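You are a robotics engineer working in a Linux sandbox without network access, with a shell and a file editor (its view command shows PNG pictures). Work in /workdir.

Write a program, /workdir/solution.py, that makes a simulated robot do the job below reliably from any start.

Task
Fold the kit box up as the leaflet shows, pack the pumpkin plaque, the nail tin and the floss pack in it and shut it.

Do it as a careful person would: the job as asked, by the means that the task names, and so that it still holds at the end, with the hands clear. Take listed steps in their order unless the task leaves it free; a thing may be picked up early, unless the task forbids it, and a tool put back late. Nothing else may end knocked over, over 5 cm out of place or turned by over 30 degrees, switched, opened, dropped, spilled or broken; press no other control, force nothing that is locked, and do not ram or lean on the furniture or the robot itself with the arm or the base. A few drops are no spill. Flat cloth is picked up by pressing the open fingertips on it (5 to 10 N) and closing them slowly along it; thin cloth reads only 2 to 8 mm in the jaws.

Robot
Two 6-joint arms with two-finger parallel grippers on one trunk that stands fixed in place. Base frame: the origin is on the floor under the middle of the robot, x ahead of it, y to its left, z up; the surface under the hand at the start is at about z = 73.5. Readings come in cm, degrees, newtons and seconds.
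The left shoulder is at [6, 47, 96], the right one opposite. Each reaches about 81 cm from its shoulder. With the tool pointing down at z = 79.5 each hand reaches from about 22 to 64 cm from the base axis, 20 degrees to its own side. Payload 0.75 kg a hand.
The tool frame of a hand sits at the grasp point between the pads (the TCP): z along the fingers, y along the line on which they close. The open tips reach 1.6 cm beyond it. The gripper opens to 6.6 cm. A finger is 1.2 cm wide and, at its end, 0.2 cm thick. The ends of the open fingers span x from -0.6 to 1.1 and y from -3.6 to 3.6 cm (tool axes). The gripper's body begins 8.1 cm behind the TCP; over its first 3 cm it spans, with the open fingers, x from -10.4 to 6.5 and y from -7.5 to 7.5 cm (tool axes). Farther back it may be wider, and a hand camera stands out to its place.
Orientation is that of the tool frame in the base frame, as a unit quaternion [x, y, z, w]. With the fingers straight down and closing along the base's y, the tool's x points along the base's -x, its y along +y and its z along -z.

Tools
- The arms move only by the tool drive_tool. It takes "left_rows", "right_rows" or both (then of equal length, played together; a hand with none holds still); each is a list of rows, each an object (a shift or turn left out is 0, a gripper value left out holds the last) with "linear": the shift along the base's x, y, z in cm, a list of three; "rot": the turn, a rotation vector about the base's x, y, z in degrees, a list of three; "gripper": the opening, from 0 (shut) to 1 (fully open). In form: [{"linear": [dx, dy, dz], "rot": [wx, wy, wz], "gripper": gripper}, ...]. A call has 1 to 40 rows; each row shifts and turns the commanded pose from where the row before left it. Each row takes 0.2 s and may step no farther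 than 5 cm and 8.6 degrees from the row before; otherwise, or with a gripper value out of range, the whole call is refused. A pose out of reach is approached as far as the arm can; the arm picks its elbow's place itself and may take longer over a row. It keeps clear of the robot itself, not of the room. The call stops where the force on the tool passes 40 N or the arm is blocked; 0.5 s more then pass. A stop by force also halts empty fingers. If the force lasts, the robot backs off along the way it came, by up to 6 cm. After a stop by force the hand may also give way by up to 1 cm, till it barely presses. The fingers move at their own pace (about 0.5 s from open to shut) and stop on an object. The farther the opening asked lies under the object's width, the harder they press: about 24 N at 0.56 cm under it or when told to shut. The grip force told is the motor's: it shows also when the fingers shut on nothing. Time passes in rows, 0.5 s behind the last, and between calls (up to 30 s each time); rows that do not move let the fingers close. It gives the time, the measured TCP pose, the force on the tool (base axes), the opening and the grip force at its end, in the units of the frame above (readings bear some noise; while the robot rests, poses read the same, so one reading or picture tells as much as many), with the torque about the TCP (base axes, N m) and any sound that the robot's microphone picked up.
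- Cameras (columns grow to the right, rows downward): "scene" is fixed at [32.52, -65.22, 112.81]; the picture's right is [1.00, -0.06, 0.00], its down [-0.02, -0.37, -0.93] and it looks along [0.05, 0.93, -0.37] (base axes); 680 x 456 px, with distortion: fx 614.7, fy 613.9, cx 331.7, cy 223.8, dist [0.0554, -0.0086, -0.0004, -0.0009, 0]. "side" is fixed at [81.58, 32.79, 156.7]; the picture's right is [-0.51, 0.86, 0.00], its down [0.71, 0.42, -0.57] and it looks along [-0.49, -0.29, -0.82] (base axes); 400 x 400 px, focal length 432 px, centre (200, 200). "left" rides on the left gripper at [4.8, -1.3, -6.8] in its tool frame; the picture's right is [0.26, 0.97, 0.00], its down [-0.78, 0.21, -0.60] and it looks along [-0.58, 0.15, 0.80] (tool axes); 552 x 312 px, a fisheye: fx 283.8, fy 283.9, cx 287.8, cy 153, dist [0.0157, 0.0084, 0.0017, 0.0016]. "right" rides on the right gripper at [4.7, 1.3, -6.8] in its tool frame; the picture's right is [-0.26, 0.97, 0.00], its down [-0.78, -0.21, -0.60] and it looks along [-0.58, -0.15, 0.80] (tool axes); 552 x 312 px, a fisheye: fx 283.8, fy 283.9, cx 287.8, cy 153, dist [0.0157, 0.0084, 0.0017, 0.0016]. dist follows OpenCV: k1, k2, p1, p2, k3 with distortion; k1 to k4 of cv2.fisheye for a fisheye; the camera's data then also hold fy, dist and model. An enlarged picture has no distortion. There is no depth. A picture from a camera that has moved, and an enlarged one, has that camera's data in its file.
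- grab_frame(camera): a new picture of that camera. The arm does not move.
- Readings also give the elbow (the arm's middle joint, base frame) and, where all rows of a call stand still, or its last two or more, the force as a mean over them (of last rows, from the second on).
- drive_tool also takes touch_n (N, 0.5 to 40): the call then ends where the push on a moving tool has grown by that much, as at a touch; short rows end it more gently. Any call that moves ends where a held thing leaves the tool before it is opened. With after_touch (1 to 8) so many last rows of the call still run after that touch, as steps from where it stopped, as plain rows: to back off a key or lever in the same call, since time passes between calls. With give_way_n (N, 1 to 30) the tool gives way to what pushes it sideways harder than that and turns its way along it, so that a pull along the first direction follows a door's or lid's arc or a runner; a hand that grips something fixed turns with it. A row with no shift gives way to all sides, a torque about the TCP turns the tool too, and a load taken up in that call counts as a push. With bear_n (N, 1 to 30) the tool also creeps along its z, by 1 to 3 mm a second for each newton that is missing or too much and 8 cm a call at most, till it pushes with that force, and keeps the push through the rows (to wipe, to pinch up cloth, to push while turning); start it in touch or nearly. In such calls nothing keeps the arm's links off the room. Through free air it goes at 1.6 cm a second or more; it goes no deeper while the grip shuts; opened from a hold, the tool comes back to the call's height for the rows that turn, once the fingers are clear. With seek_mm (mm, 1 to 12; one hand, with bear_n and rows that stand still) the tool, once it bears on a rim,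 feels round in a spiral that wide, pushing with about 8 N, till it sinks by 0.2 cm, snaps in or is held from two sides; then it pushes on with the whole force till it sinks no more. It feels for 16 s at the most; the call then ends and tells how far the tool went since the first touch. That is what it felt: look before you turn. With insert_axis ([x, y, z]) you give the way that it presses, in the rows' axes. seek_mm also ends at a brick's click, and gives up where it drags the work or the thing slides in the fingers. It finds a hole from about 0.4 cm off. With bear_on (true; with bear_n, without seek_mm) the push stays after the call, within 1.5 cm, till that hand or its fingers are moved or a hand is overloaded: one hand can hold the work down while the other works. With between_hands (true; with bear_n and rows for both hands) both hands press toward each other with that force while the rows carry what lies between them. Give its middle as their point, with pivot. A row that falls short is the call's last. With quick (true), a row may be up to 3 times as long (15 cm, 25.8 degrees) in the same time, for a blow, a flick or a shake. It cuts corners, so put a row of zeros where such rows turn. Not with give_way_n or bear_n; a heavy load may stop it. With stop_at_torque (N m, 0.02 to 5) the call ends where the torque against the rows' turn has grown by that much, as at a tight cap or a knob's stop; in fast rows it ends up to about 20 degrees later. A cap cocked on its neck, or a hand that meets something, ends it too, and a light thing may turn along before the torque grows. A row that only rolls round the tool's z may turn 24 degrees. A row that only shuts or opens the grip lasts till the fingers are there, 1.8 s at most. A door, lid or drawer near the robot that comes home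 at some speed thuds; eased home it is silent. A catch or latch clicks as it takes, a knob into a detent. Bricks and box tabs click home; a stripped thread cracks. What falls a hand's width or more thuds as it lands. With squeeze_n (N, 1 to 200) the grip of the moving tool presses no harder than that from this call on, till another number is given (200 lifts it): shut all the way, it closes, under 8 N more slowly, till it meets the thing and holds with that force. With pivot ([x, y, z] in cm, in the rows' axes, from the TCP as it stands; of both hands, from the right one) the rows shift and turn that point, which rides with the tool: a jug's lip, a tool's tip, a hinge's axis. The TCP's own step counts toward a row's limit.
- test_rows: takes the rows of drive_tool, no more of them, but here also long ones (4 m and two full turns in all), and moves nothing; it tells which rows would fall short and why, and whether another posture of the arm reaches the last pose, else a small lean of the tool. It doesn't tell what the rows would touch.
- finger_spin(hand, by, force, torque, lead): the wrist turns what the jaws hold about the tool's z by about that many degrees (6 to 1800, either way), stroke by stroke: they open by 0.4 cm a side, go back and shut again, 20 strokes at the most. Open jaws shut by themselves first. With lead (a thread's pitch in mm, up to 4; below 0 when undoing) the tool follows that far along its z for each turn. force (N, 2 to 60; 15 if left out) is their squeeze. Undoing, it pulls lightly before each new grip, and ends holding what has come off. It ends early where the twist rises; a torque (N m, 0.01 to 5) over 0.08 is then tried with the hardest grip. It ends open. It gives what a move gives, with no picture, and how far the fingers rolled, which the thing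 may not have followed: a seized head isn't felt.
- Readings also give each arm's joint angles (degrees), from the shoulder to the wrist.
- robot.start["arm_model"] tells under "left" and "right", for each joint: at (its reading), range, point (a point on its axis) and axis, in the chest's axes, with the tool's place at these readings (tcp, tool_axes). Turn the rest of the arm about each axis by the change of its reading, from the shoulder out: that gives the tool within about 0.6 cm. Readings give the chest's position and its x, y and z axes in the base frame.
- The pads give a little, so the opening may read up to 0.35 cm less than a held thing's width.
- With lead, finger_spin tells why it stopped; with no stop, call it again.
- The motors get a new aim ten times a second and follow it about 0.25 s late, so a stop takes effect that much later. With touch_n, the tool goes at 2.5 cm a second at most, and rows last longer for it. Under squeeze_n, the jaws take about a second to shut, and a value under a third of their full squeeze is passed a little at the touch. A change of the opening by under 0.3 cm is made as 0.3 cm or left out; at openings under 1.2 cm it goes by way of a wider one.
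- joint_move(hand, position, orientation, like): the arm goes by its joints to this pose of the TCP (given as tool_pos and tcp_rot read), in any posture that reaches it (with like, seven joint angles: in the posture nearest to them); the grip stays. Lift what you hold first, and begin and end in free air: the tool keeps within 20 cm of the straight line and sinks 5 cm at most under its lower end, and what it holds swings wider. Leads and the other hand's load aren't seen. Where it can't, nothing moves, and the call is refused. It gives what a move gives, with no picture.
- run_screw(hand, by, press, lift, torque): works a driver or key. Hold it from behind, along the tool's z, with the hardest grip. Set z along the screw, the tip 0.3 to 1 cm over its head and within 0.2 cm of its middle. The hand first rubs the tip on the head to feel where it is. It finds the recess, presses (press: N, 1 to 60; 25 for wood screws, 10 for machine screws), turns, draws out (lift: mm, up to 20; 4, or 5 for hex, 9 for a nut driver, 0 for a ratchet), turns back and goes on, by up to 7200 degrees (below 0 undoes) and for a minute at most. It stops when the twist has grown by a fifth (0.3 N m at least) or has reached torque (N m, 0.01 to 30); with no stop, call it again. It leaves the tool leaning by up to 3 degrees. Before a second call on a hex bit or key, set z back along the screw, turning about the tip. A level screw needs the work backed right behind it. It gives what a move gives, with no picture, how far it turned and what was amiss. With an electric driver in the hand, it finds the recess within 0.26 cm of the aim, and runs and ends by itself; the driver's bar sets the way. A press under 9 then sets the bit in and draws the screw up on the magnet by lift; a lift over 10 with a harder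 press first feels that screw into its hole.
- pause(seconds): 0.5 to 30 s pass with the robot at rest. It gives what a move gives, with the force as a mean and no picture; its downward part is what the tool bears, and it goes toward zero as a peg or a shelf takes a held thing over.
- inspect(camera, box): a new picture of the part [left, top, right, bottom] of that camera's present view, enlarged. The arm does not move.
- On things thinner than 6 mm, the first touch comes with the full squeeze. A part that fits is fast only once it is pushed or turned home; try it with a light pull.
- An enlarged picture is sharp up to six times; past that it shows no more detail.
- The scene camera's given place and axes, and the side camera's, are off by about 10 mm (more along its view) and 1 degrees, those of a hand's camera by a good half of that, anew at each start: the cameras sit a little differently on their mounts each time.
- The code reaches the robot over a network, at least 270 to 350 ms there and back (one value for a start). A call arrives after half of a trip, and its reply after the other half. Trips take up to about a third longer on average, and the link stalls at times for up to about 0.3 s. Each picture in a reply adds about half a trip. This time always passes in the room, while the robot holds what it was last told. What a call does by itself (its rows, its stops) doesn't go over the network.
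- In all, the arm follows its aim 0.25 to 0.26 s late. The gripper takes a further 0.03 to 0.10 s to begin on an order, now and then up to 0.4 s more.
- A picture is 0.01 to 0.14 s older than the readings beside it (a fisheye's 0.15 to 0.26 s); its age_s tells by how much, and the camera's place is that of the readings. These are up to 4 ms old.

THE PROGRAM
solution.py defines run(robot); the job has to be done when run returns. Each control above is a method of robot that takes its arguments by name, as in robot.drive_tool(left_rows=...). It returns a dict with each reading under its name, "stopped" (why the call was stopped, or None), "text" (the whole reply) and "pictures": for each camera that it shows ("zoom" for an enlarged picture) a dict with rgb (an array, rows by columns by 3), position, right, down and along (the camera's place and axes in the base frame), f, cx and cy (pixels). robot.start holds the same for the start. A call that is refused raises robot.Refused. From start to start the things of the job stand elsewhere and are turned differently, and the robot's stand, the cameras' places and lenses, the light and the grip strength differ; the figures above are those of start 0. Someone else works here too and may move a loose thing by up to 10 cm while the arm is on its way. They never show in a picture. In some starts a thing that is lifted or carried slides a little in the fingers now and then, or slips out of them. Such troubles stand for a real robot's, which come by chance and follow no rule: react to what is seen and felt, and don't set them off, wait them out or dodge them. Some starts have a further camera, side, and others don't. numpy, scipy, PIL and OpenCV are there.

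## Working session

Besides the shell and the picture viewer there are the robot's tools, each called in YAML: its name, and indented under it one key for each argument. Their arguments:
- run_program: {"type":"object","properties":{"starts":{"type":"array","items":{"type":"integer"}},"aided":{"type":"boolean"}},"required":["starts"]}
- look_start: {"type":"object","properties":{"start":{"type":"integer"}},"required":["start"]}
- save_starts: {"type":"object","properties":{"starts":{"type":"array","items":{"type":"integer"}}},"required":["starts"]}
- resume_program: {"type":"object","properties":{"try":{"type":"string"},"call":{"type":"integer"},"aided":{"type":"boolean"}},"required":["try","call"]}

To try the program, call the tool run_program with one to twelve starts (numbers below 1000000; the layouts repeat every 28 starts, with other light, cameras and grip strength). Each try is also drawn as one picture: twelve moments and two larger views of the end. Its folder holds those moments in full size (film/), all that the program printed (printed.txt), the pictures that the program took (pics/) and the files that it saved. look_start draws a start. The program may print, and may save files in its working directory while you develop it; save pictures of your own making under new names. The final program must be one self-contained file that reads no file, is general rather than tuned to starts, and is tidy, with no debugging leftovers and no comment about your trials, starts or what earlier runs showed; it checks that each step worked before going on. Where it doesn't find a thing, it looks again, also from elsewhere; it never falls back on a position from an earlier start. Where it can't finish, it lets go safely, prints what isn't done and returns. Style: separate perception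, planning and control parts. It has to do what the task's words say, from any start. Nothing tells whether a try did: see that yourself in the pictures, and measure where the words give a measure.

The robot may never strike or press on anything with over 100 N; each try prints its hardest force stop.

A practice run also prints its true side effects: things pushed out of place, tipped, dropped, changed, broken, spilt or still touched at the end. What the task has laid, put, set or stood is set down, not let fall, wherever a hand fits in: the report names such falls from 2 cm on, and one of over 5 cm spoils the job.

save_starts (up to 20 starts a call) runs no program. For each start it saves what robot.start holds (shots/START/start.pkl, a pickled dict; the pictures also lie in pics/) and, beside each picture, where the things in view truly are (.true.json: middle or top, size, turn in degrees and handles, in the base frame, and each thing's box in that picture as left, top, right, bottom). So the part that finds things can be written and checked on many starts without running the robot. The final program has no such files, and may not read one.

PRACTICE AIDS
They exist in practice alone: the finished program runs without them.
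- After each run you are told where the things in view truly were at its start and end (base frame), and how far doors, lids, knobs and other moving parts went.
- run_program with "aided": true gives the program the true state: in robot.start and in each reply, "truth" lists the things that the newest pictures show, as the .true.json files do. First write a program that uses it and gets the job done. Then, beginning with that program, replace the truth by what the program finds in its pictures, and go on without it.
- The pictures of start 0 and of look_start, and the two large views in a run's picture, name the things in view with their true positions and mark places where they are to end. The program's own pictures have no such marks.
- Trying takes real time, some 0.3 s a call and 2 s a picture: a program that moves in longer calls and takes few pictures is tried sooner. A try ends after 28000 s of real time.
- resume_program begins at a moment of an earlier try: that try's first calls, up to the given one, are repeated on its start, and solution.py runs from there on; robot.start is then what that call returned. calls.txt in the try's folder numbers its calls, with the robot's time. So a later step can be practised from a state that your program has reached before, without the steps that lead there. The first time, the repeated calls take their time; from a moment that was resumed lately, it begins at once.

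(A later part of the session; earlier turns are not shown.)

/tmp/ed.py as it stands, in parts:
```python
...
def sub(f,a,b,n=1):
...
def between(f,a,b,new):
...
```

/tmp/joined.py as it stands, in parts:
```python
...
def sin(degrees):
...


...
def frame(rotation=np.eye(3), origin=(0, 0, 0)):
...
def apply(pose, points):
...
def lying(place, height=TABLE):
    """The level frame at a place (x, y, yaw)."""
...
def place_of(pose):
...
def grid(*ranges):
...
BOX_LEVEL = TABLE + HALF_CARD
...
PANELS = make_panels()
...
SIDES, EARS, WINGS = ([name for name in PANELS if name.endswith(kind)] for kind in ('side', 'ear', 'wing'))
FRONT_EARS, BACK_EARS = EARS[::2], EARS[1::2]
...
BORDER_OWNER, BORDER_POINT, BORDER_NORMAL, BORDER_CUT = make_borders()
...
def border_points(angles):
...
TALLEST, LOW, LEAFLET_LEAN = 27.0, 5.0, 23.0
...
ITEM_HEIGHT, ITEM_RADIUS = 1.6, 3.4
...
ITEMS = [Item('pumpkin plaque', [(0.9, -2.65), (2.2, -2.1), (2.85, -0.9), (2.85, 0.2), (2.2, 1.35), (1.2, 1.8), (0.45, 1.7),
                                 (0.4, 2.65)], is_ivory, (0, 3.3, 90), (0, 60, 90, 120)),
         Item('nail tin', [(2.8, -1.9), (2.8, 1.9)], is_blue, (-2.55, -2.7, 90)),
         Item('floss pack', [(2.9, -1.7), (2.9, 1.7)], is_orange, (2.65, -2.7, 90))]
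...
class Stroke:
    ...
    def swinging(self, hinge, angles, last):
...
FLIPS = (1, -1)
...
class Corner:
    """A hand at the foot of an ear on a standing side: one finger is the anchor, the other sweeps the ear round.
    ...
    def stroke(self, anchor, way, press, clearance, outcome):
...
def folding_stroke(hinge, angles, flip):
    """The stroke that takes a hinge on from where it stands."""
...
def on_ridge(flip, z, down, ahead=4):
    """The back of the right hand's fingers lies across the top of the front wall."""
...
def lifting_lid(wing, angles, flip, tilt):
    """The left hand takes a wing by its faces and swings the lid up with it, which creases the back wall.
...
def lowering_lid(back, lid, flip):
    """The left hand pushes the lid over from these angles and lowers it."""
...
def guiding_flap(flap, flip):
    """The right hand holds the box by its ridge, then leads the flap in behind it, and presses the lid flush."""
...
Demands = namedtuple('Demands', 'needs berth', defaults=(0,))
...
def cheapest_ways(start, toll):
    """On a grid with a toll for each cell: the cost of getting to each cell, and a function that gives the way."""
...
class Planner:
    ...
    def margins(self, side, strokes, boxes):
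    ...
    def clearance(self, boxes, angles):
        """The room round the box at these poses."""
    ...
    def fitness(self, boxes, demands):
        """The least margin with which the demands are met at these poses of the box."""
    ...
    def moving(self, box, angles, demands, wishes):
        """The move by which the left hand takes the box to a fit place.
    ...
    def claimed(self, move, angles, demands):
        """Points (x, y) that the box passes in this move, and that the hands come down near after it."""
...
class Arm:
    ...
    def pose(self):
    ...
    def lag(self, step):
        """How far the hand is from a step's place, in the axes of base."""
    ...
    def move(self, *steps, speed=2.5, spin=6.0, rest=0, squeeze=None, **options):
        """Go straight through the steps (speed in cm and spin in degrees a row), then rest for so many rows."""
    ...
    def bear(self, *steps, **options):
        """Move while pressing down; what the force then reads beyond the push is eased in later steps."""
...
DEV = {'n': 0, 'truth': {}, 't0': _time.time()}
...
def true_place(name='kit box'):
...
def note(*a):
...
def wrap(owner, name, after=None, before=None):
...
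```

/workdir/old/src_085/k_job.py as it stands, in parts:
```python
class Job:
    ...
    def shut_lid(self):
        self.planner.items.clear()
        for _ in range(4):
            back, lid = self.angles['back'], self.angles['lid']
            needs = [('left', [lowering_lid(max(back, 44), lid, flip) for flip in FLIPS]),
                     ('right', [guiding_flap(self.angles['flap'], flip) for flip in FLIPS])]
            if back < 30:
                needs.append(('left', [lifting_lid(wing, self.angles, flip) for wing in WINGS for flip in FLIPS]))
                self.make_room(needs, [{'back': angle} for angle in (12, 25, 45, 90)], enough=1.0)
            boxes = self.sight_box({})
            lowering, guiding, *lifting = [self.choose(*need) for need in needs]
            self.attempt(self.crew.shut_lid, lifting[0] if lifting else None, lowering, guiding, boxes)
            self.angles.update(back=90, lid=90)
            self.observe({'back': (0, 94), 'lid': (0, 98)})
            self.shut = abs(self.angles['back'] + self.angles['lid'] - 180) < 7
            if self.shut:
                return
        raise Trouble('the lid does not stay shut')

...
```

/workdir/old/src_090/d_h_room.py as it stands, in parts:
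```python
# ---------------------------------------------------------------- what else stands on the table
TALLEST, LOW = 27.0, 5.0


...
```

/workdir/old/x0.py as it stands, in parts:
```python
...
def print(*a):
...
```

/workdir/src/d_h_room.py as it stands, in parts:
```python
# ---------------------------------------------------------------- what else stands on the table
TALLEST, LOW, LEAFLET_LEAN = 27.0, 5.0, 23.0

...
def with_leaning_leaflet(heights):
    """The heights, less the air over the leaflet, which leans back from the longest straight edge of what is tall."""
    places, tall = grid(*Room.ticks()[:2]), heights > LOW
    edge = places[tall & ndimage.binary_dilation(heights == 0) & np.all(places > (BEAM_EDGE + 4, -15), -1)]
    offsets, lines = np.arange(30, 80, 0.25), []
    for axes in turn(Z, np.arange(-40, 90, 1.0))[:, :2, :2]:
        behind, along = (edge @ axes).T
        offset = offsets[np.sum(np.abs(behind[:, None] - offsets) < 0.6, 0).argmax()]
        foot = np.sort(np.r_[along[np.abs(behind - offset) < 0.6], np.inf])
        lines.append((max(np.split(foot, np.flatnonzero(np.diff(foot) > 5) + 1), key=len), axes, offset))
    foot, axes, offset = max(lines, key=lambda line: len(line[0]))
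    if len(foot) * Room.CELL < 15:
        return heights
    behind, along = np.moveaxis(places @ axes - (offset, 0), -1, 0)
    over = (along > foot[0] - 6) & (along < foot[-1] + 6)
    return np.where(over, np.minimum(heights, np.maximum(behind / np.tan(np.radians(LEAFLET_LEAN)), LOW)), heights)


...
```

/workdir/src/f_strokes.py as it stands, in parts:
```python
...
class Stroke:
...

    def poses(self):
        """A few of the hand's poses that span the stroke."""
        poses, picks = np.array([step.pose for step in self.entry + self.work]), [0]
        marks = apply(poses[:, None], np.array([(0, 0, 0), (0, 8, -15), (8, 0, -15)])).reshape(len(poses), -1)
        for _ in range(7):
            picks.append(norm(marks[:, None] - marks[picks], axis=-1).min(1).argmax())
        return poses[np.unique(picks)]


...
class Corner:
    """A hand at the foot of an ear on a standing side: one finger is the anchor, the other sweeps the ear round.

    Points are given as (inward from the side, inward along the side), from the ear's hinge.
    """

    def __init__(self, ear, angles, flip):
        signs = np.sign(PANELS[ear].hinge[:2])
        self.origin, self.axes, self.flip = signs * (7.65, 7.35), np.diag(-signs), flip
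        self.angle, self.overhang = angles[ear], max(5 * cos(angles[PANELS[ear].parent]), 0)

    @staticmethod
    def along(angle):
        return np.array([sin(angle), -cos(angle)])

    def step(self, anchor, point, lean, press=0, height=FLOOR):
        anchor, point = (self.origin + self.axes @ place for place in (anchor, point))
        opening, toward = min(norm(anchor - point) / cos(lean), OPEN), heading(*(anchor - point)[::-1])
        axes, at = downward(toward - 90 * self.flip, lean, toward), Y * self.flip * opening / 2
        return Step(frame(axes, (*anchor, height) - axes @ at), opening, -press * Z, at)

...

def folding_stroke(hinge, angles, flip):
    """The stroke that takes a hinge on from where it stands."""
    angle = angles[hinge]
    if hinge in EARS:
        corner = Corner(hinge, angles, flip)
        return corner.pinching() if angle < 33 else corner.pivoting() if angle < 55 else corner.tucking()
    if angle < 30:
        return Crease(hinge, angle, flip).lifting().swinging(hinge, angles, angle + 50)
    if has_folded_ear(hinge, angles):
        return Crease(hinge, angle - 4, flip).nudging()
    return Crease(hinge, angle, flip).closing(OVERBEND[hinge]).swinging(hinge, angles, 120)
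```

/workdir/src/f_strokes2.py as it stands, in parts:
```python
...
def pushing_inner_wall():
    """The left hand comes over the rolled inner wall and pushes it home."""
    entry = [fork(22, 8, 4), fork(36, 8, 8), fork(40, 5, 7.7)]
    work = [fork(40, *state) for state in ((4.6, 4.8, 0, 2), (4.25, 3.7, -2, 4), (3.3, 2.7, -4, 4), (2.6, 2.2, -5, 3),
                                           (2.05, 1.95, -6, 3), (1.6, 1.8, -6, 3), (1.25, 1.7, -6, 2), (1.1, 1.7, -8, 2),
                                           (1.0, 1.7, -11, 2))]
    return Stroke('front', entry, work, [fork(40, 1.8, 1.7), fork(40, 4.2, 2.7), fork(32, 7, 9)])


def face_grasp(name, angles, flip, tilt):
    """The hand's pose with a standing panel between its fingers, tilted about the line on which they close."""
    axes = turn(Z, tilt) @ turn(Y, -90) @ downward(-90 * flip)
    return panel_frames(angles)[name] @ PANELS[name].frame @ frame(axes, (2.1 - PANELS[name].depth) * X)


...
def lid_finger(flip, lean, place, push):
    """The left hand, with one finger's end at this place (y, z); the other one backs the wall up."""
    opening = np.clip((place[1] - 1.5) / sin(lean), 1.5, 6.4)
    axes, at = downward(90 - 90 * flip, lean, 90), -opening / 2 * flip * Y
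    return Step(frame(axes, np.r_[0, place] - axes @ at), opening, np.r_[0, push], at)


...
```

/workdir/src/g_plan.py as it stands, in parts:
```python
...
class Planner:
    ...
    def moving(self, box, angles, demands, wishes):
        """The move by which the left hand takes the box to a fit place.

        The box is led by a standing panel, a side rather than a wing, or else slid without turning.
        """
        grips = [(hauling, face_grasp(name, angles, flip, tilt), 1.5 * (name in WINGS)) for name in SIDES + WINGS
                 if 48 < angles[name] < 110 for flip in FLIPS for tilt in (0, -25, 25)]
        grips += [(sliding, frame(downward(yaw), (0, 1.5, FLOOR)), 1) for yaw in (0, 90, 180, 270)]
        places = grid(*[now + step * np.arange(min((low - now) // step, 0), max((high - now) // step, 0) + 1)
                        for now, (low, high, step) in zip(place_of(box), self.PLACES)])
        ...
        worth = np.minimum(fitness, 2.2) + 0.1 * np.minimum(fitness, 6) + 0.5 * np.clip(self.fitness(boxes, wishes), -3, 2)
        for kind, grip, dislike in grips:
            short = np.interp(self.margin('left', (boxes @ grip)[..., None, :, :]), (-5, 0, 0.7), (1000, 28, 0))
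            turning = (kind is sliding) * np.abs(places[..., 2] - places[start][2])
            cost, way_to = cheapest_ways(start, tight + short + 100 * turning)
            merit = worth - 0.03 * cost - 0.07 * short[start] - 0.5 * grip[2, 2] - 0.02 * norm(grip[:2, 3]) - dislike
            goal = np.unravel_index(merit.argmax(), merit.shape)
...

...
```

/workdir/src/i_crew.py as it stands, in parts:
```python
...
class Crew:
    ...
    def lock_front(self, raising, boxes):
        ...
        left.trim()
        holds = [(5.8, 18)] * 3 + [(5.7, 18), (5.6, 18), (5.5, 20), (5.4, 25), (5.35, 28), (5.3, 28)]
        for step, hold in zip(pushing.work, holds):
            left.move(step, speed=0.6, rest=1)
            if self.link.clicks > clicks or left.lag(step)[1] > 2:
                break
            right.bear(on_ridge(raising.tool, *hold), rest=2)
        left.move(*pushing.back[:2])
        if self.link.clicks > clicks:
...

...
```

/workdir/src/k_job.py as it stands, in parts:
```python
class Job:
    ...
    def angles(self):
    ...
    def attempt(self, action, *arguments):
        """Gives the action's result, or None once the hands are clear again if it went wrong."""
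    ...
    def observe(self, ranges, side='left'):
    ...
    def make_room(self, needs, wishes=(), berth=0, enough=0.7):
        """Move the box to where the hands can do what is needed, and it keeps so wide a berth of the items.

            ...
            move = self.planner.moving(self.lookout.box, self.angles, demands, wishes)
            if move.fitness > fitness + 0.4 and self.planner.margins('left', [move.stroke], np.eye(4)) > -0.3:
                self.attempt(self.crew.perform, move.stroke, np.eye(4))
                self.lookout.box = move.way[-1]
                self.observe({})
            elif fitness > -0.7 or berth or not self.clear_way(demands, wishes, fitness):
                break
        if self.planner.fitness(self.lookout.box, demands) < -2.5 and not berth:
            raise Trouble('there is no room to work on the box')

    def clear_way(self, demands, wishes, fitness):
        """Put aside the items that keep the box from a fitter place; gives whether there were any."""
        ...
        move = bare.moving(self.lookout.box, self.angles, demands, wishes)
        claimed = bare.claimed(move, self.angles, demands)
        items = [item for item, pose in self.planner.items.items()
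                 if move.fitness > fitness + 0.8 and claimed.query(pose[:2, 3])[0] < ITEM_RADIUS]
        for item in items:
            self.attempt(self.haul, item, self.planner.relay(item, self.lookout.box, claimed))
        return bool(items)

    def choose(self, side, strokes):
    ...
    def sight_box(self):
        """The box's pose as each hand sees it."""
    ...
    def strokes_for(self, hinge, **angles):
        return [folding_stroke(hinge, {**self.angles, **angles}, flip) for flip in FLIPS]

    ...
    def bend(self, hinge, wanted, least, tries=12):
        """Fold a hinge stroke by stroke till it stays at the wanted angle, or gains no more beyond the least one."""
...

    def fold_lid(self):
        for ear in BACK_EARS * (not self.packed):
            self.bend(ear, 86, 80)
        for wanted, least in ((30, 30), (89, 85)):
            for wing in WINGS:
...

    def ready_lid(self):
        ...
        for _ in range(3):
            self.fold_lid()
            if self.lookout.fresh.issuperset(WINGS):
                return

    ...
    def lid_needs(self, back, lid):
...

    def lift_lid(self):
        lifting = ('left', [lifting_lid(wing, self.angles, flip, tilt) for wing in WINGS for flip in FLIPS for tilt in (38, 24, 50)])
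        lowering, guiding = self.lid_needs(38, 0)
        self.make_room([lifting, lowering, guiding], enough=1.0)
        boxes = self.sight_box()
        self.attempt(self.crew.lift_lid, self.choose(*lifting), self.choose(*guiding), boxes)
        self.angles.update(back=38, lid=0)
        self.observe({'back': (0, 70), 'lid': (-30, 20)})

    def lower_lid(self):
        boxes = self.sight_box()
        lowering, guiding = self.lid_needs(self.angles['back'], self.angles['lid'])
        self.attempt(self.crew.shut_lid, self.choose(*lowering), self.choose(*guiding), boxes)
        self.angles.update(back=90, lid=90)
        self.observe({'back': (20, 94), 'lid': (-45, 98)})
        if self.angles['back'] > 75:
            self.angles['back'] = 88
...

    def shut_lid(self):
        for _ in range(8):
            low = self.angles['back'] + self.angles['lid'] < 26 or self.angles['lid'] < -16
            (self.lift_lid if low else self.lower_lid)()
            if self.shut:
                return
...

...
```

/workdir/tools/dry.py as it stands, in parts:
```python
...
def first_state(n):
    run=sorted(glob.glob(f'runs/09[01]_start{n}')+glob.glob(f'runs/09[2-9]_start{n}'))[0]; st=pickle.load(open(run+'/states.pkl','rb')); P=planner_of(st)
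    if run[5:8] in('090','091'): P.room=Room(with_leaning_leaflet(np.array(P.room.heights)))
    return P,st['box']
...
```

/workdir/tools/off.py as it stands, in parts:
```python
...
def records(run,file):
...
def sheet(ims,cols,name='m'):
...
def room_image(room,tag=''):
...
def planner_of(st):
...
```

View /workdir/pics/m.png

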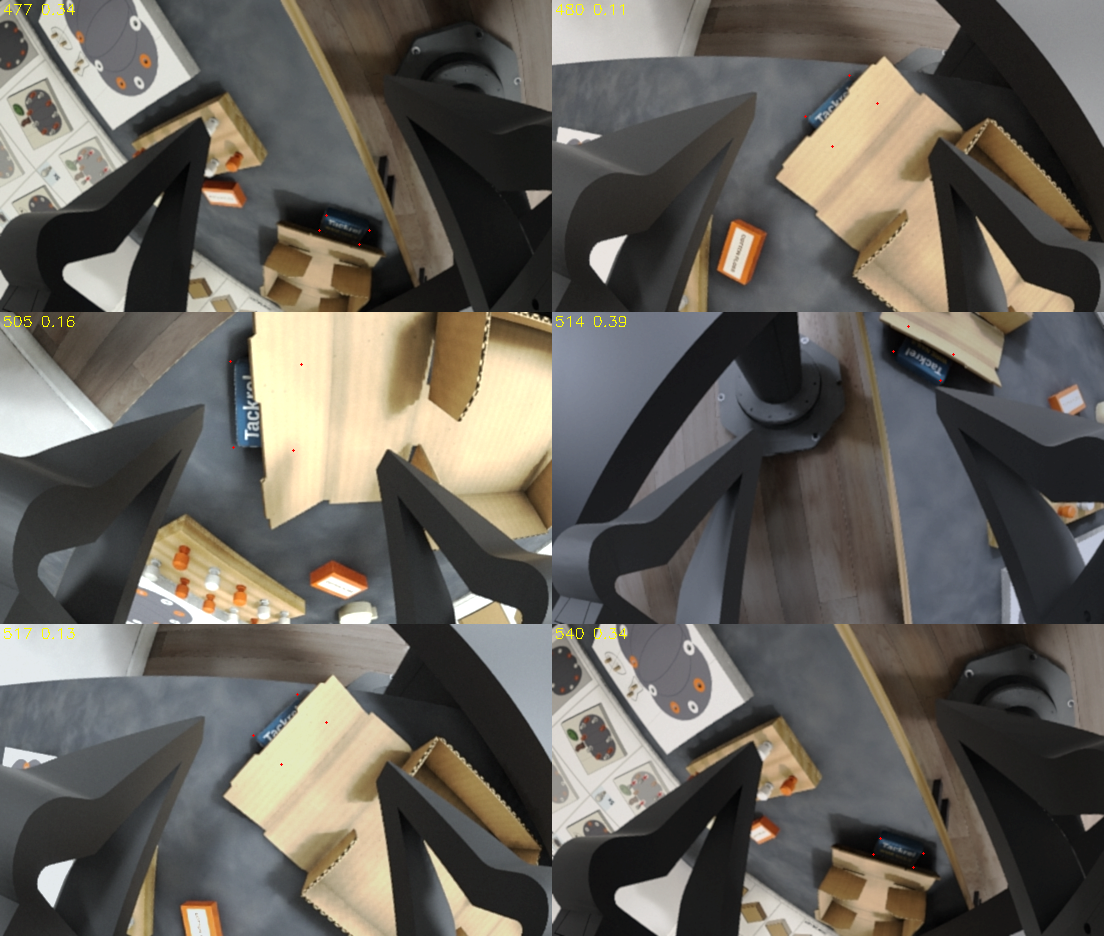

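```bash
cd /workdir && cat > /tmp/a.py <<'E'
ims=[]
for run,n in [('092_start15',977),('092_start13',1090),('092_start6',900)]:
    st=[s for s in records(run,'states.pkl') if s['n']<=n][-1]
    P=planner_of(st); im=room_image(P.room,run); A=st['angles']
    for p in apply(st['box'],border_points(A)): cv2.circle(im,(int(p[0]*4),int((70-p[1])*4)),0,(255,255,255))
    ims.append(im)
    lifting=('left', [lifting_lid(wing, A, flip, tilt) for wing in WINGS for flip in FLIPS for tilt in (38, 24, 50)])
    needs=[lifting,('left', [lowering_lid(38,0, flip) for flip in FLIPS]),('right', [guiding_flap(A['flap'], flip) for flip in FLIPS])]
    places=grid(np.arange(24,50,1.5),np.arange(-4,36,2),np.arange(-40,85,8)).reshape(-1,3); B=lying(places,BOX_LEVEL); cl=P.clearance(B,A)
    for name,ns in (('all',needs),('lift+hold',needs[::2])):
        f=np.minimum(P.fitness(B,Demands(ns)),cl+.5); k=np.argsort(-f)[:4]; print(run,name,[(places[i].tolist(),f[i].round(1)) for i in k], (f>1).sum())
    if '15' in run:
        b=B[k[0]]
        for s in lifting[1]: print('  ',why(P,'left',s,lying((39,7,12),BOX_LEVEL)))
sheet(ims,3)
E
tools/py /tmp/a.py
```

```text
092_start15 all [([40.5, 8.0, 16.0], np.float64(-0.4)), ([37.5, -2.0, -24.0], np.float64(-0.6)), ([24.0, 26.0, 0.0], np.float64(-0.6)), ([24.0, 8.0, 0.0], np.float64(-0.6))] 0
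092_start15 lift+hold [([39.0, 8.0, 8.0], np.float64(1.6)), ([34.5, 4.0, 0.0], np.float64(1.4)), ([34.5, 6.0, 0.0], np.float64(1.3)), ([34.5, 8.0, 0.0], np.float64(1.3))] 8
   clear 2.3(p1 b8) joint -5.4(p6 q5) body -5.4
   clear 3.7(p1 b8) joint -7.5(p6 q5) body -7.5
   clear 1.2(p1 b8) joint -3.5(p1 q6) body -3.5
   clear 2.3(p1 b9) joint -5.5(p6 q5) body -5.5
   clear 3.7(p1 b9) joint -7.7(p6 q5) body -7.7
   clear 2.6(p1 b9) joint 0.2(p6 q5) body 0.1
   clear -5.6(p1 b14) joint -4.0(p6 q5) body -4.0
   clear -4.1(p0 b10) joint -5.7(p6 q5) body -5.7
   clear -6.0(p1 b14) joint -3.6(p6 q3) body -3.6
   clear -5.6(p1 b14) joint -3.9(p6 q5) body -3.9
   clear -3.4(p0 b14) joint -5.6(p6 q5) body -5.6
   clear -5.2(p1 b14) joint -3.6(p6 q3) body -3.6
092_start13 all [([34.5, 4.0, 0.0], np.float64(1.0)), ([25.5, 6.0, 0.0], np.float64(0.8)), ([37.5, 6.0, 8.0], np.float64(0.8)), ([33.0, 2.0, -8.0], np.float64(0.6))] 1
092_start13 lift+hold [([34.5, 4.0, 0.0], np.float64(1.7)), ([34.5, 2.0, -8.0], np.float64(1.6)), ([34.5, 10.0, 0.0], np.float64(1.5)), ([34.5, 4.0, -8.0], np.float64(1.4))] 13
092_start6 all [([39.0, 14.0, 8.0], np.float64(3.1)), ([33.0, 16.0, 8.0], np.float64(2.9)), ([33.0, 18.0, 8.0], np.float64(2.9)), ([37.5, 12.0, 0.0], np.float64(2.9))] 134
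092_start6 lift+hold [([31.5, 14.0, 8.0], np.float64(3.5)), ([33.0, 14.0, 8.0], np.float64(3.5)), ([31.5, 18.0, 8.0], np.float64(3.5)), ([31.5, 16.0, 8.0], np.float64(3.5))] 170
```

View /workdir/pics/m.png

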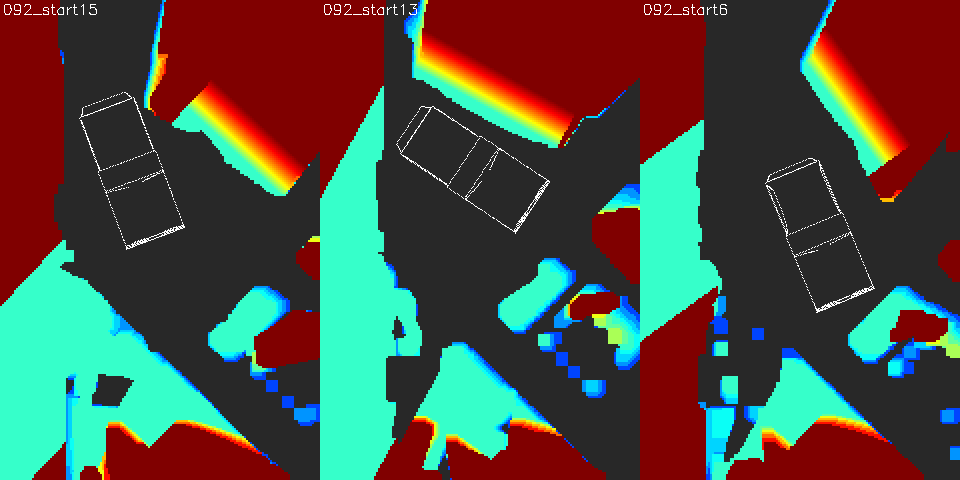

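```bash
cd /workdir && cat tools/ed.py && cat > /tmp/p.py <<'E'
from ed import *
sub('g_plan', """        for kind, grip, dislike in grips:
            short =""", """        escape = cheapest_ways(start, tight)[0][tight < tight.min() + 15].min()
        for kind, grip, dislike in grips:
            short =""")
sub('g_plan', """            merit = worth - 0.03 * cost - 0.07""", """            cost = np.maximum(cost - escape, tight)
            merit = worth - 0.03 * cost - 0.07""")
sub('d_h_room', """    over = (along > foot[0] - 6) & (along < foot[-1] + 6)
""", """    over = np.abs(along - (foot[0] + foot[-1]) / 2) < max(LEAFLET_WIDTH - np.ptp(foot) / 2, np.ptp(foot) / 2) + 5
""")
sub('d_h_room', "TALLEST, LOW, LEAFLET_LEAN = 27.0, 5.0, 23.0", "TALLEST, LOW = 27.0, 5.0\nLEAFLET_WIDTH, LEAFLET_LEAN = 40.0, 23.0")
sub('i_crew', """        holds = [(5.8, 18)] * 3 + [(5.7, 18), (5.6, 18), (5.5, 20), (5.4, 25), (5.35, 28), (5.3, 28)]
        for step, hold in zip(pushing.work, holds):
            left.move(step, speed=0.6, rest=1)
            if self.link.clicks > clicks or left.lag(step)[1] > 2:
                break
            right.bear(on_ridge(raising.tool, *hold), rest=2)
""", """        for step, holds in zip(pushing.work, RIDGE_HOLDS):
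            left.move(step, speed=0.6, rest=1)
            if self.link.clicks > clicks or left.lag(step)[1] > 2:
                break
            for hold in holds:
                right.bear(on_ridge(raising.tool, *hold), rest=2)
""")
sub('f_strokes2', """(1.1, 1.7, -8, 2),
                                           (1.0, 1.7, -11, 2))]""", """(1.1, 1.7, -8, 2),
                                           (1.0, 1.7, -10, 2), (0.9, 1.7, -11, 2))]""")
sub('f_strokes2', """def face_grasp(""", """# Heights and pushes of the right hand on the ridge after each of these steps. Toward the end it eases off in
# between, so that tabs which stand on the floor short of their slots can slide on.
RIDGE_HOLDS = ([[(5.8, 18)]] * 3 + [[(5.7, 18)], [(5.6, 18)], [(5.5, 20)], [(5.4, 25)]]
               + [[(5.7, ease, 5), (5.3, 28)] for ease in (13, 11, 9)])


def face_grasp(""")
sub('f_strokes2', """    opening = np.clip((place[1] - 1.5) / sin(lean), 1.5, 6.4)
""", """    place = place[0], max(place[1], 2)
    opening = np.clip((place[1] - 1.5) / sin(lean), 1.5, 6.4)
""")
sub('f_strokes', """    def poses(self):
        \"\"\"A few""", """    def creeping(self, hinge, angles):
        \"\"\"The whole box creeps a little the way that a panel is folded.\"\"\"
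        inward, points = PANELS[hinge].frame[:3, 0], border_points(angles)[BORDER_CUT]
        self.sweep = np.vstack([self.sweep, points[points @ inward > np.max(points @ inward) - 3][::6] + 0.8 * inward])
        return self

    def poses(self):
        \"\"\"A few""")
sub('f_strokes', ".lifting().swinging(hinge, angles, angle + 50)", ".lifting().swinging(hinge, angles, angle + 50).creeping(hinge, angles)")
sub('f_strokes', ".swinging(hinge, angles, 120)", ".swinging(hinge, angles, 120).creeping(hinge, angles)")
sub('f_strokes', """from the ear's hinge.
    \"\"\"

    def __init__(self, ear, angles, flip):
        signs = np.sign(PANELS[ear].hinge[:2])
        self.origin, self.axes, self.flip = signs * (7.65, 7.35), np.diag(-signs), flip
""", """from the ear's hinge; filling is the height of
    what lies in the box, on which the anchor then stands.
    \"\"\"

    def __init__(self, ear, angles, flip, filling):
        signs = np.sign(PANELS[ear].hinge[:2])
        self.origin, self.axes, self.flip, self.filling = signs * (7.65, 7.35), np.diag(-signs), flip, filling
""")
sub('f_strokes', "frame(axes, (*anchor, height) - axes @ at)", "frame(axes, (*anchor, self.filling + height) - axes @ at)")
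sub('f_strokes', "def folding_stroke(hinge, angles, flip):", "def folding_stroke(hinge, angles, flip, filling=0):")
sub('f_strokes', "Corner(hinge, angles, flip)", "Corner(hinge, angles, flip, filling)")
sub('k_job', "{**self.angles, **angles}, flip) for", "{**self.angles, **angles}, flip, ITEM_HEIGHT * bool(self.packed)) for")
sub('k_job', """            if move.fitness > fitness + 0.4 and self.planner.margins('left', [move.stroke], np.eye(4)) > -0.3:
                self.attempt(self.crew.perform, move.stroke, np.eye(4))
                self.lookout.box = move.way[-1]
                self.observe({})
            elif fitness > -0.7 or berth or not self.clear_way(demands, wishes, fitness):
                break
""", """            helps = move.fitness > fitness + 0.4 and self.planner.margins('left', [move.stroke], np.eye(4)) > -0.3
            fitness = move.fitness if helps else fitness
            if fitness < -0.7 and not berth and self.clear_way(demands, wishes, fitness):
                continue
            if not helps:
                break
            self.attempt(self.crew.perform, move.stroke, np.eye(4))
            self.lookout.box = move.way[-1]
            self.observe({})
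""")
sub('k_job', """        claimed = bare.claimed(move, self.angles, demands)
        items = [item for item, pose in self.planner.items.items()
                 if move.fitness > fitness + 0.8 and claimed.query(pose[:2, 3])[0] < ITEM_RADIUS]
""", """        claimed = bare.claimed(move, self.angles, demands)
        covered = KDTree(apply(self.lookout.box, border_points(self.angles))[:, :2])
        items = [item for item, pose in self.planner.items.items() if move.fitness > fitness + 0.8
                 and claimed.query(pose[:2, 3])[0] < ITEM_RADIUS < covered.query(pose[:2, 3])[0]]
""")
sub('k_job', """    def fold_lid(self):
        for ear in BACK_EARS * (not self.packed):
            self.bend(ear, 86, 80)
        for wanted""", """    def tuck_back_ears(self):
        \"\"\"An ear that leans out over the back wall keeps it from rising.\"\"\"
        for ear in BACK_EARS:
            self.bend(ear, 86, 80)

    def fold_lid(self):
        for wanted""")
between('k_job', "    def lift_lid(self):", "        self.attempt(self.crew.shut_lid", """    def lift_lid(self):
        self.tuck_back_ears()
        lifting = ('left', [lifting_lid(wing, self.angles, flip, tilt) for wing in WINGS for flip in FLIPS for tilt in (38, 24, 50)])
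        (lowering, guiding), lid = self.lid_needs(30, 0), self.angles['lid']
        self.make_room([lifting, guiding], wishes=[lifting, lowering, guiding], enough=1.0)
        boxes = self.sight_box()
        self.attempt(self.crew.lift_lid, self.choose(*lifting), self.choose(*guiding), boxes)
        self.angles.update(back=30, lid=max(lid, 0))
        self.observe({'back': (0, 70), 'lid': (min(lid, -4), max(lid, 0) + 32)})

    def lower_lid(self):
        lowering, guiding = self.lid_needs(self.angles['back'], self.angles['lid'])
        if self.angles['back'] + self.angles['lid'] < 70:
            self.make_room([lowering, guiding])
        boxes = self.sight_box()
""")
sub('k_job', """            low = self.angles['back'] + self.angles['lid'] < 26 or self.angles['lid'] < -16
            (self.lift_lid if low else self.lower_lid)()
""", """            back, lid = self.angles['back'], self.angles['lid']
            (self.lower_lid if back > 14 and back + lid > 22 and lid > -16 else self.lift_lid)()
""")
sub('k_job', """        self.fold_lid()
        for item in ITEMS:""", """        self.tuck_back_ears()
        self.fold_lid()
        self.tuck_back_ears()
        for item in ITEMS:""")
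E
PYTHONPATH=tools python3 /tmp/p.py && sed -n '/def lift_lid/,/def set_up/p' src/k_job.py
```

```text
import re
def sub(f,a,b,n=1):
    p='/workdir/src/'+f+'.py'; s=open(p).read(); assert s.count(a)>=1,(f,a[:60]); assert n!=1 or s.count(a)==1,(f,'many',a[:60]); open(p,'w').write(s.replace(a,b))
def between(f,a,b,new):
    p='/workdir/src/'+f+'.py'; s=open(p).read(); i=s.index(a); j=s.index(b,i) if b else len(s); open(p,'w').write(s[:i]+new+s[j:])
    def lift_lid(self):
        self.tuck_back_ears()
        lifting = ('left', [lifting_lid(wing, self.angles, flip, tilt) for wing in WINGS for flip in FLIPS for tilt in (38, 24, 50)])
        (lowering, guiding), lid = self.lid_needs(30, 0), self.angles['lid']
        self.make_room([lifting, guiding], wishes=[lifting, lowering, guiding], enough=1.0)
        boxes = self.sight_box()
        self.attempt(self.crew.lift_lid, self.choose(*lifting), self.choose(*guiding), boxes)
        self.angles.update(back=30, lid=max(lid, 0))
        self.observe({'back': (0, 70), 'lid': (min(lid, -4), max(lid, 0) + 32)})

    def lower_lid(self):
        lowering, guiding = self.lid_needs(self.angles['back'], self.angles['lid'])
        if self.angles['back'] + self.angles['lid'] < 70:
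            self.make_room([lowering, guiding])
        boxes = self.sight_box()
        self.attempt(self.crew.shut_lid, self.choose(*lowering), self.choose(*guiding), boxes)
        self.angles.update(back=90, lid=90)
        self.observe({'back': (20, 94), 'lid': (-45, 98)})
        if self.angles['back'] > 75:
            self.angles['back'] = 88
            self.observe({'lid': (40, 98)})
            self.shut = self.angles['lid'] > 85

    def shut_lid(self):
        for _ in range(8):
            back, lid = self.angles['back'], self.angles['lid']
            (self.lower_lid if back > 14 and back + lid > 22 and lid > -16 else self.lift_lid)()
            if self.shut:
                return
        raise Trouble('the lid does not stay shut')

    def set_up(self):
```

```bash
cd /workdir && cat > /tmp/p.py <<'E'
from ed import *
sub('g_plan', """        grips = [(hauling, face_grasp(name, angles, flip, tilt), 1.5 * (name in WINGS)) for name in SIDES + WINGS
                 if""", """        handles = SIDES + WINGS * (angles['back'] + angles['lid'] < 10)
        grips = [(hauling, face_grasp(name, angles, flip, tilt), 1.5 * (name in WINGS)) for name in handles
                 if""")
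sub('g_plan', "WINGS * (angles['back'] + angles['lid'] < 10)", "WINGS if angles['back'] + angles['lid'] < 10 else SIDES")
E
PYTHONPATH=tools python3 /tmp/p.py; sed -i "s#run=sorted(glob.glob(f'runs/09\[01\]_start{n}')+glob.glob(f'runs/09\[2-9\]_start{n}'))\[0\]#run=sorted(glob.glob(f'runs/09?_start{n}'))[-1]#; s#if run\[5:8\] in('090','091'):#if run[5:8] in('090','091','092'):#" tools/dry.py; head -5 tools/dry.py | cut -c1-150;  cat > /tmp/a.py <<'E'
st=list(records('092_start18','states.pkl'))[-1]; P=planner_of(st); A=st['angles']
D=Demands([('left',[folding_stroke('right side',A,f) for f in FLIPS])]); m=P.moving(st['box'],A,D,D); print([place_of(w).round(1) for w in m.way],m.fitness,m.stroke.kind)
E
tools/py /tmp/a.py; OMP_NUM_THREADS=1 tools/py tools/dry.py 13 15 18 6 3 24 25 8
```

```text
# dry run of the planning on the rooms saved in runs: tools/py tools/dry.py START...
import os
def first_state(n):
    run=sorted(glob.glob(f'runs/09?_start{n}'))[-1]; st=pickle.load(open(run+'/states.pkl','rb')); P=planner_of(st)
    if run[5:8] in('090','091','092'): P.room=Room(with_leaning_leaflet(np.array(P.room.heights)))
[array([41.9, 17.1, -0.3]), array([40.4, 17.1, -0.3]), array([38.9, 17.1, -0.3]), array([37.4, 17.1,  7.7]), array([35.9, 17.1, 15.7]), array([34.4, 17.1, 23.7]), array([32.9, 19.1, 31.7])] 4.129677351217511 lead
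15 [33,15,73]l3.7 [41,13,81]l0.8 CREASE 0.3 0.2 [35,11,9]l0.8 FRONT 1.1 1.5 [41,5,9]l3.6 [44,5,33]l3.6 [45,7,25]l4.5 L0.9>[48 26] L2.5>[35 14] R0.9>[32 -4] [36,11,25]l4.5 L2.0>[36 16] R1.7>[42  4] L2.5>[41 18] [38,19,25]l3.7 LID 1.8 3.0 [36,5,1]l3.7 LID 0.5 3.3 [36,3,9] 78
13 [32,23,54]l3.8 [36,25,70]l6.0 [32,17,78]l5.8 L2.1>[58 26] L0.9>[50 30] [39,17,78]l5.0 CREASE 0.5 0.7 FRONT 0.3 1.5 [35,11,6]l3.0 [35,-1,-10]l3.0 [41,5,30]l3.0 [35,-1,-10]l3.0 [42,5,30]l2.9 [35,3,-2]l1.6 L1.9>[52 14] L2.5>[33  6] L2.2>[32 -1] L0.9>[37  1] [33,3,14]l1.5 LID 1.4 1.8 LID 1.0 1.8 [33,3,-2] 110
6 [34,17,38]l3.5 [33,17,-2]l4.5 CREASE 2.7 1.8 FRONT 2.9 2.5 [37,13,-2]l3.9 [36,1,-18]l3.8 [42,5,30]l4.3 [43,7,14]l5.3 L-0.2>[32 -2] L2.4>[37 18] R2.3>[34 -2] L2.5>[36 12] R2.2>[34 -2] L2.5>[41 13] LID 2.2 2.3 LID 2.2 2.3 [37,15,14] 35
18 [39,18,-3]l1.4 [34,18,21]l1.1 [36,18,-11]l1.8 CREASE 2.2 2.1 FRONT 2.2 2.1 [42,16,5]l3.3 [45,4,21]l3.3 R-0.2>[32 -4] [40,10,13]l5.8 L1.9>[40 19] R2.0>[28 -2] L2.5>[38 13] R2.4>[34 -2] L2.5>[43 13] LID 5.1 2.2 LID 5.1 2.2 [40,16,-3] 37
3 [31,12,8]l5.3 [37,14,32]l1.8 [36,18,-8]l1.8 CREASE 2.3 2.9 FRONT 3.4 2.7 [37,18,0]l4.8 [37,12,32]l4.5 [43,4,16]l4.5 R2.3>[30 -2] [40,12,16]l7.0 L2.5>[41 22] R2.1>[30 -4] L2.5>[40 15] R-0.3>[40  2] L2.5>[45 17] [42,18,16]l6.1 LID 3.5 3.8 LID 4.3 3.8 [39,10,0] 54
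24 [30,25,-18]s2.6 !scoop0.4 !hoist0.4 L1.6>[54  8] R0.8>[42 -2] [33,19,-18]s4.1 [28,11,-18]l3.6 [37,27,22]l0.9 [33,17,30]l0.9 CREASE 2.4 1.0 FRONT 3.5 1.5 [37,23,-2]l4.4 [39,15,38]l1.6 [28,3,-26]l2.4 [40,11,30]l2.1 [31,5,-18]l2.1 [40,11,30]l6.2 [40,17,-2]l4.6 R2.0>[36  6] L2.5>[38 24] L1.5>[36  6] L2.5>[34 19] L2.2>[40  2] L2.5>[39 18] [37,21,-10]l2.3 LID 4.4 3.4 LID 3.5 3.4 [34,17,6] 135
25 [32,18,38]l4.2 [38,18,38]l3.4 [40,24,6]l2.3 CREASE 2.6 1.9 FRONT 3.7 1.7 [37,22,-2]l4.1 [37,12,38]l5.0 [46,8,22]l4.4 [44,8,38]l4.4 [46,8,22]l5.0 R1.7>[28  6] L2.2>[43 17] L1.0>[41 11] R2.4>[34 -2] L2.5>[46 12] LID 3.5 2.8 LID 4.5 2.8 [43,14,6] 45
8 [28,9,44]l6.7 [39,15,36]l2.9 CREASE 2.2 1.7 FRONT 3.3 1.8 [37,19,-4]l4.6 [39,9,28]l3.0 [45,3,20]l3.0 L2.0>[52 16] L2.5>[35 12] R0.6>[32 -6] [36,9,20]l3.6 L0.7>[33 12] R1.7>[34 -2] L2.5>[39 12] LID 3.8 3.8 LID 3.2 3.8 [36,15,4] 35
```

```bash
cd /workdir
cp tools/e.py tools/e_plain.py && cat >> tools/e.py <<'E'
def force_ears(job):
    if 'forced' in DEV or int(DEV['t0'] * 1000) % 5 > 1: return
    DEV['forced'] = 1; note('FORCED EARS')
    for ear in BACK_EARS:
        job.angles[ear] = 82; job.lookout.fresh.add(ear); job.bend(ear, 86, 80)
        note('plaque', place_of(inv(lying(true_place())) @ lying(true_place('pumpkin plaque'))))
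wrap(Job, 'shut_lid', before=force_ears)
E
python3 tools/mk.py; rm -rf old/src_093; cp -r src old/src_093; df -h /workdir | tail -1; du -sh runs
```

```text
/dev/vda        252G  3.8G   78G   5% /
2.2G	runs
```

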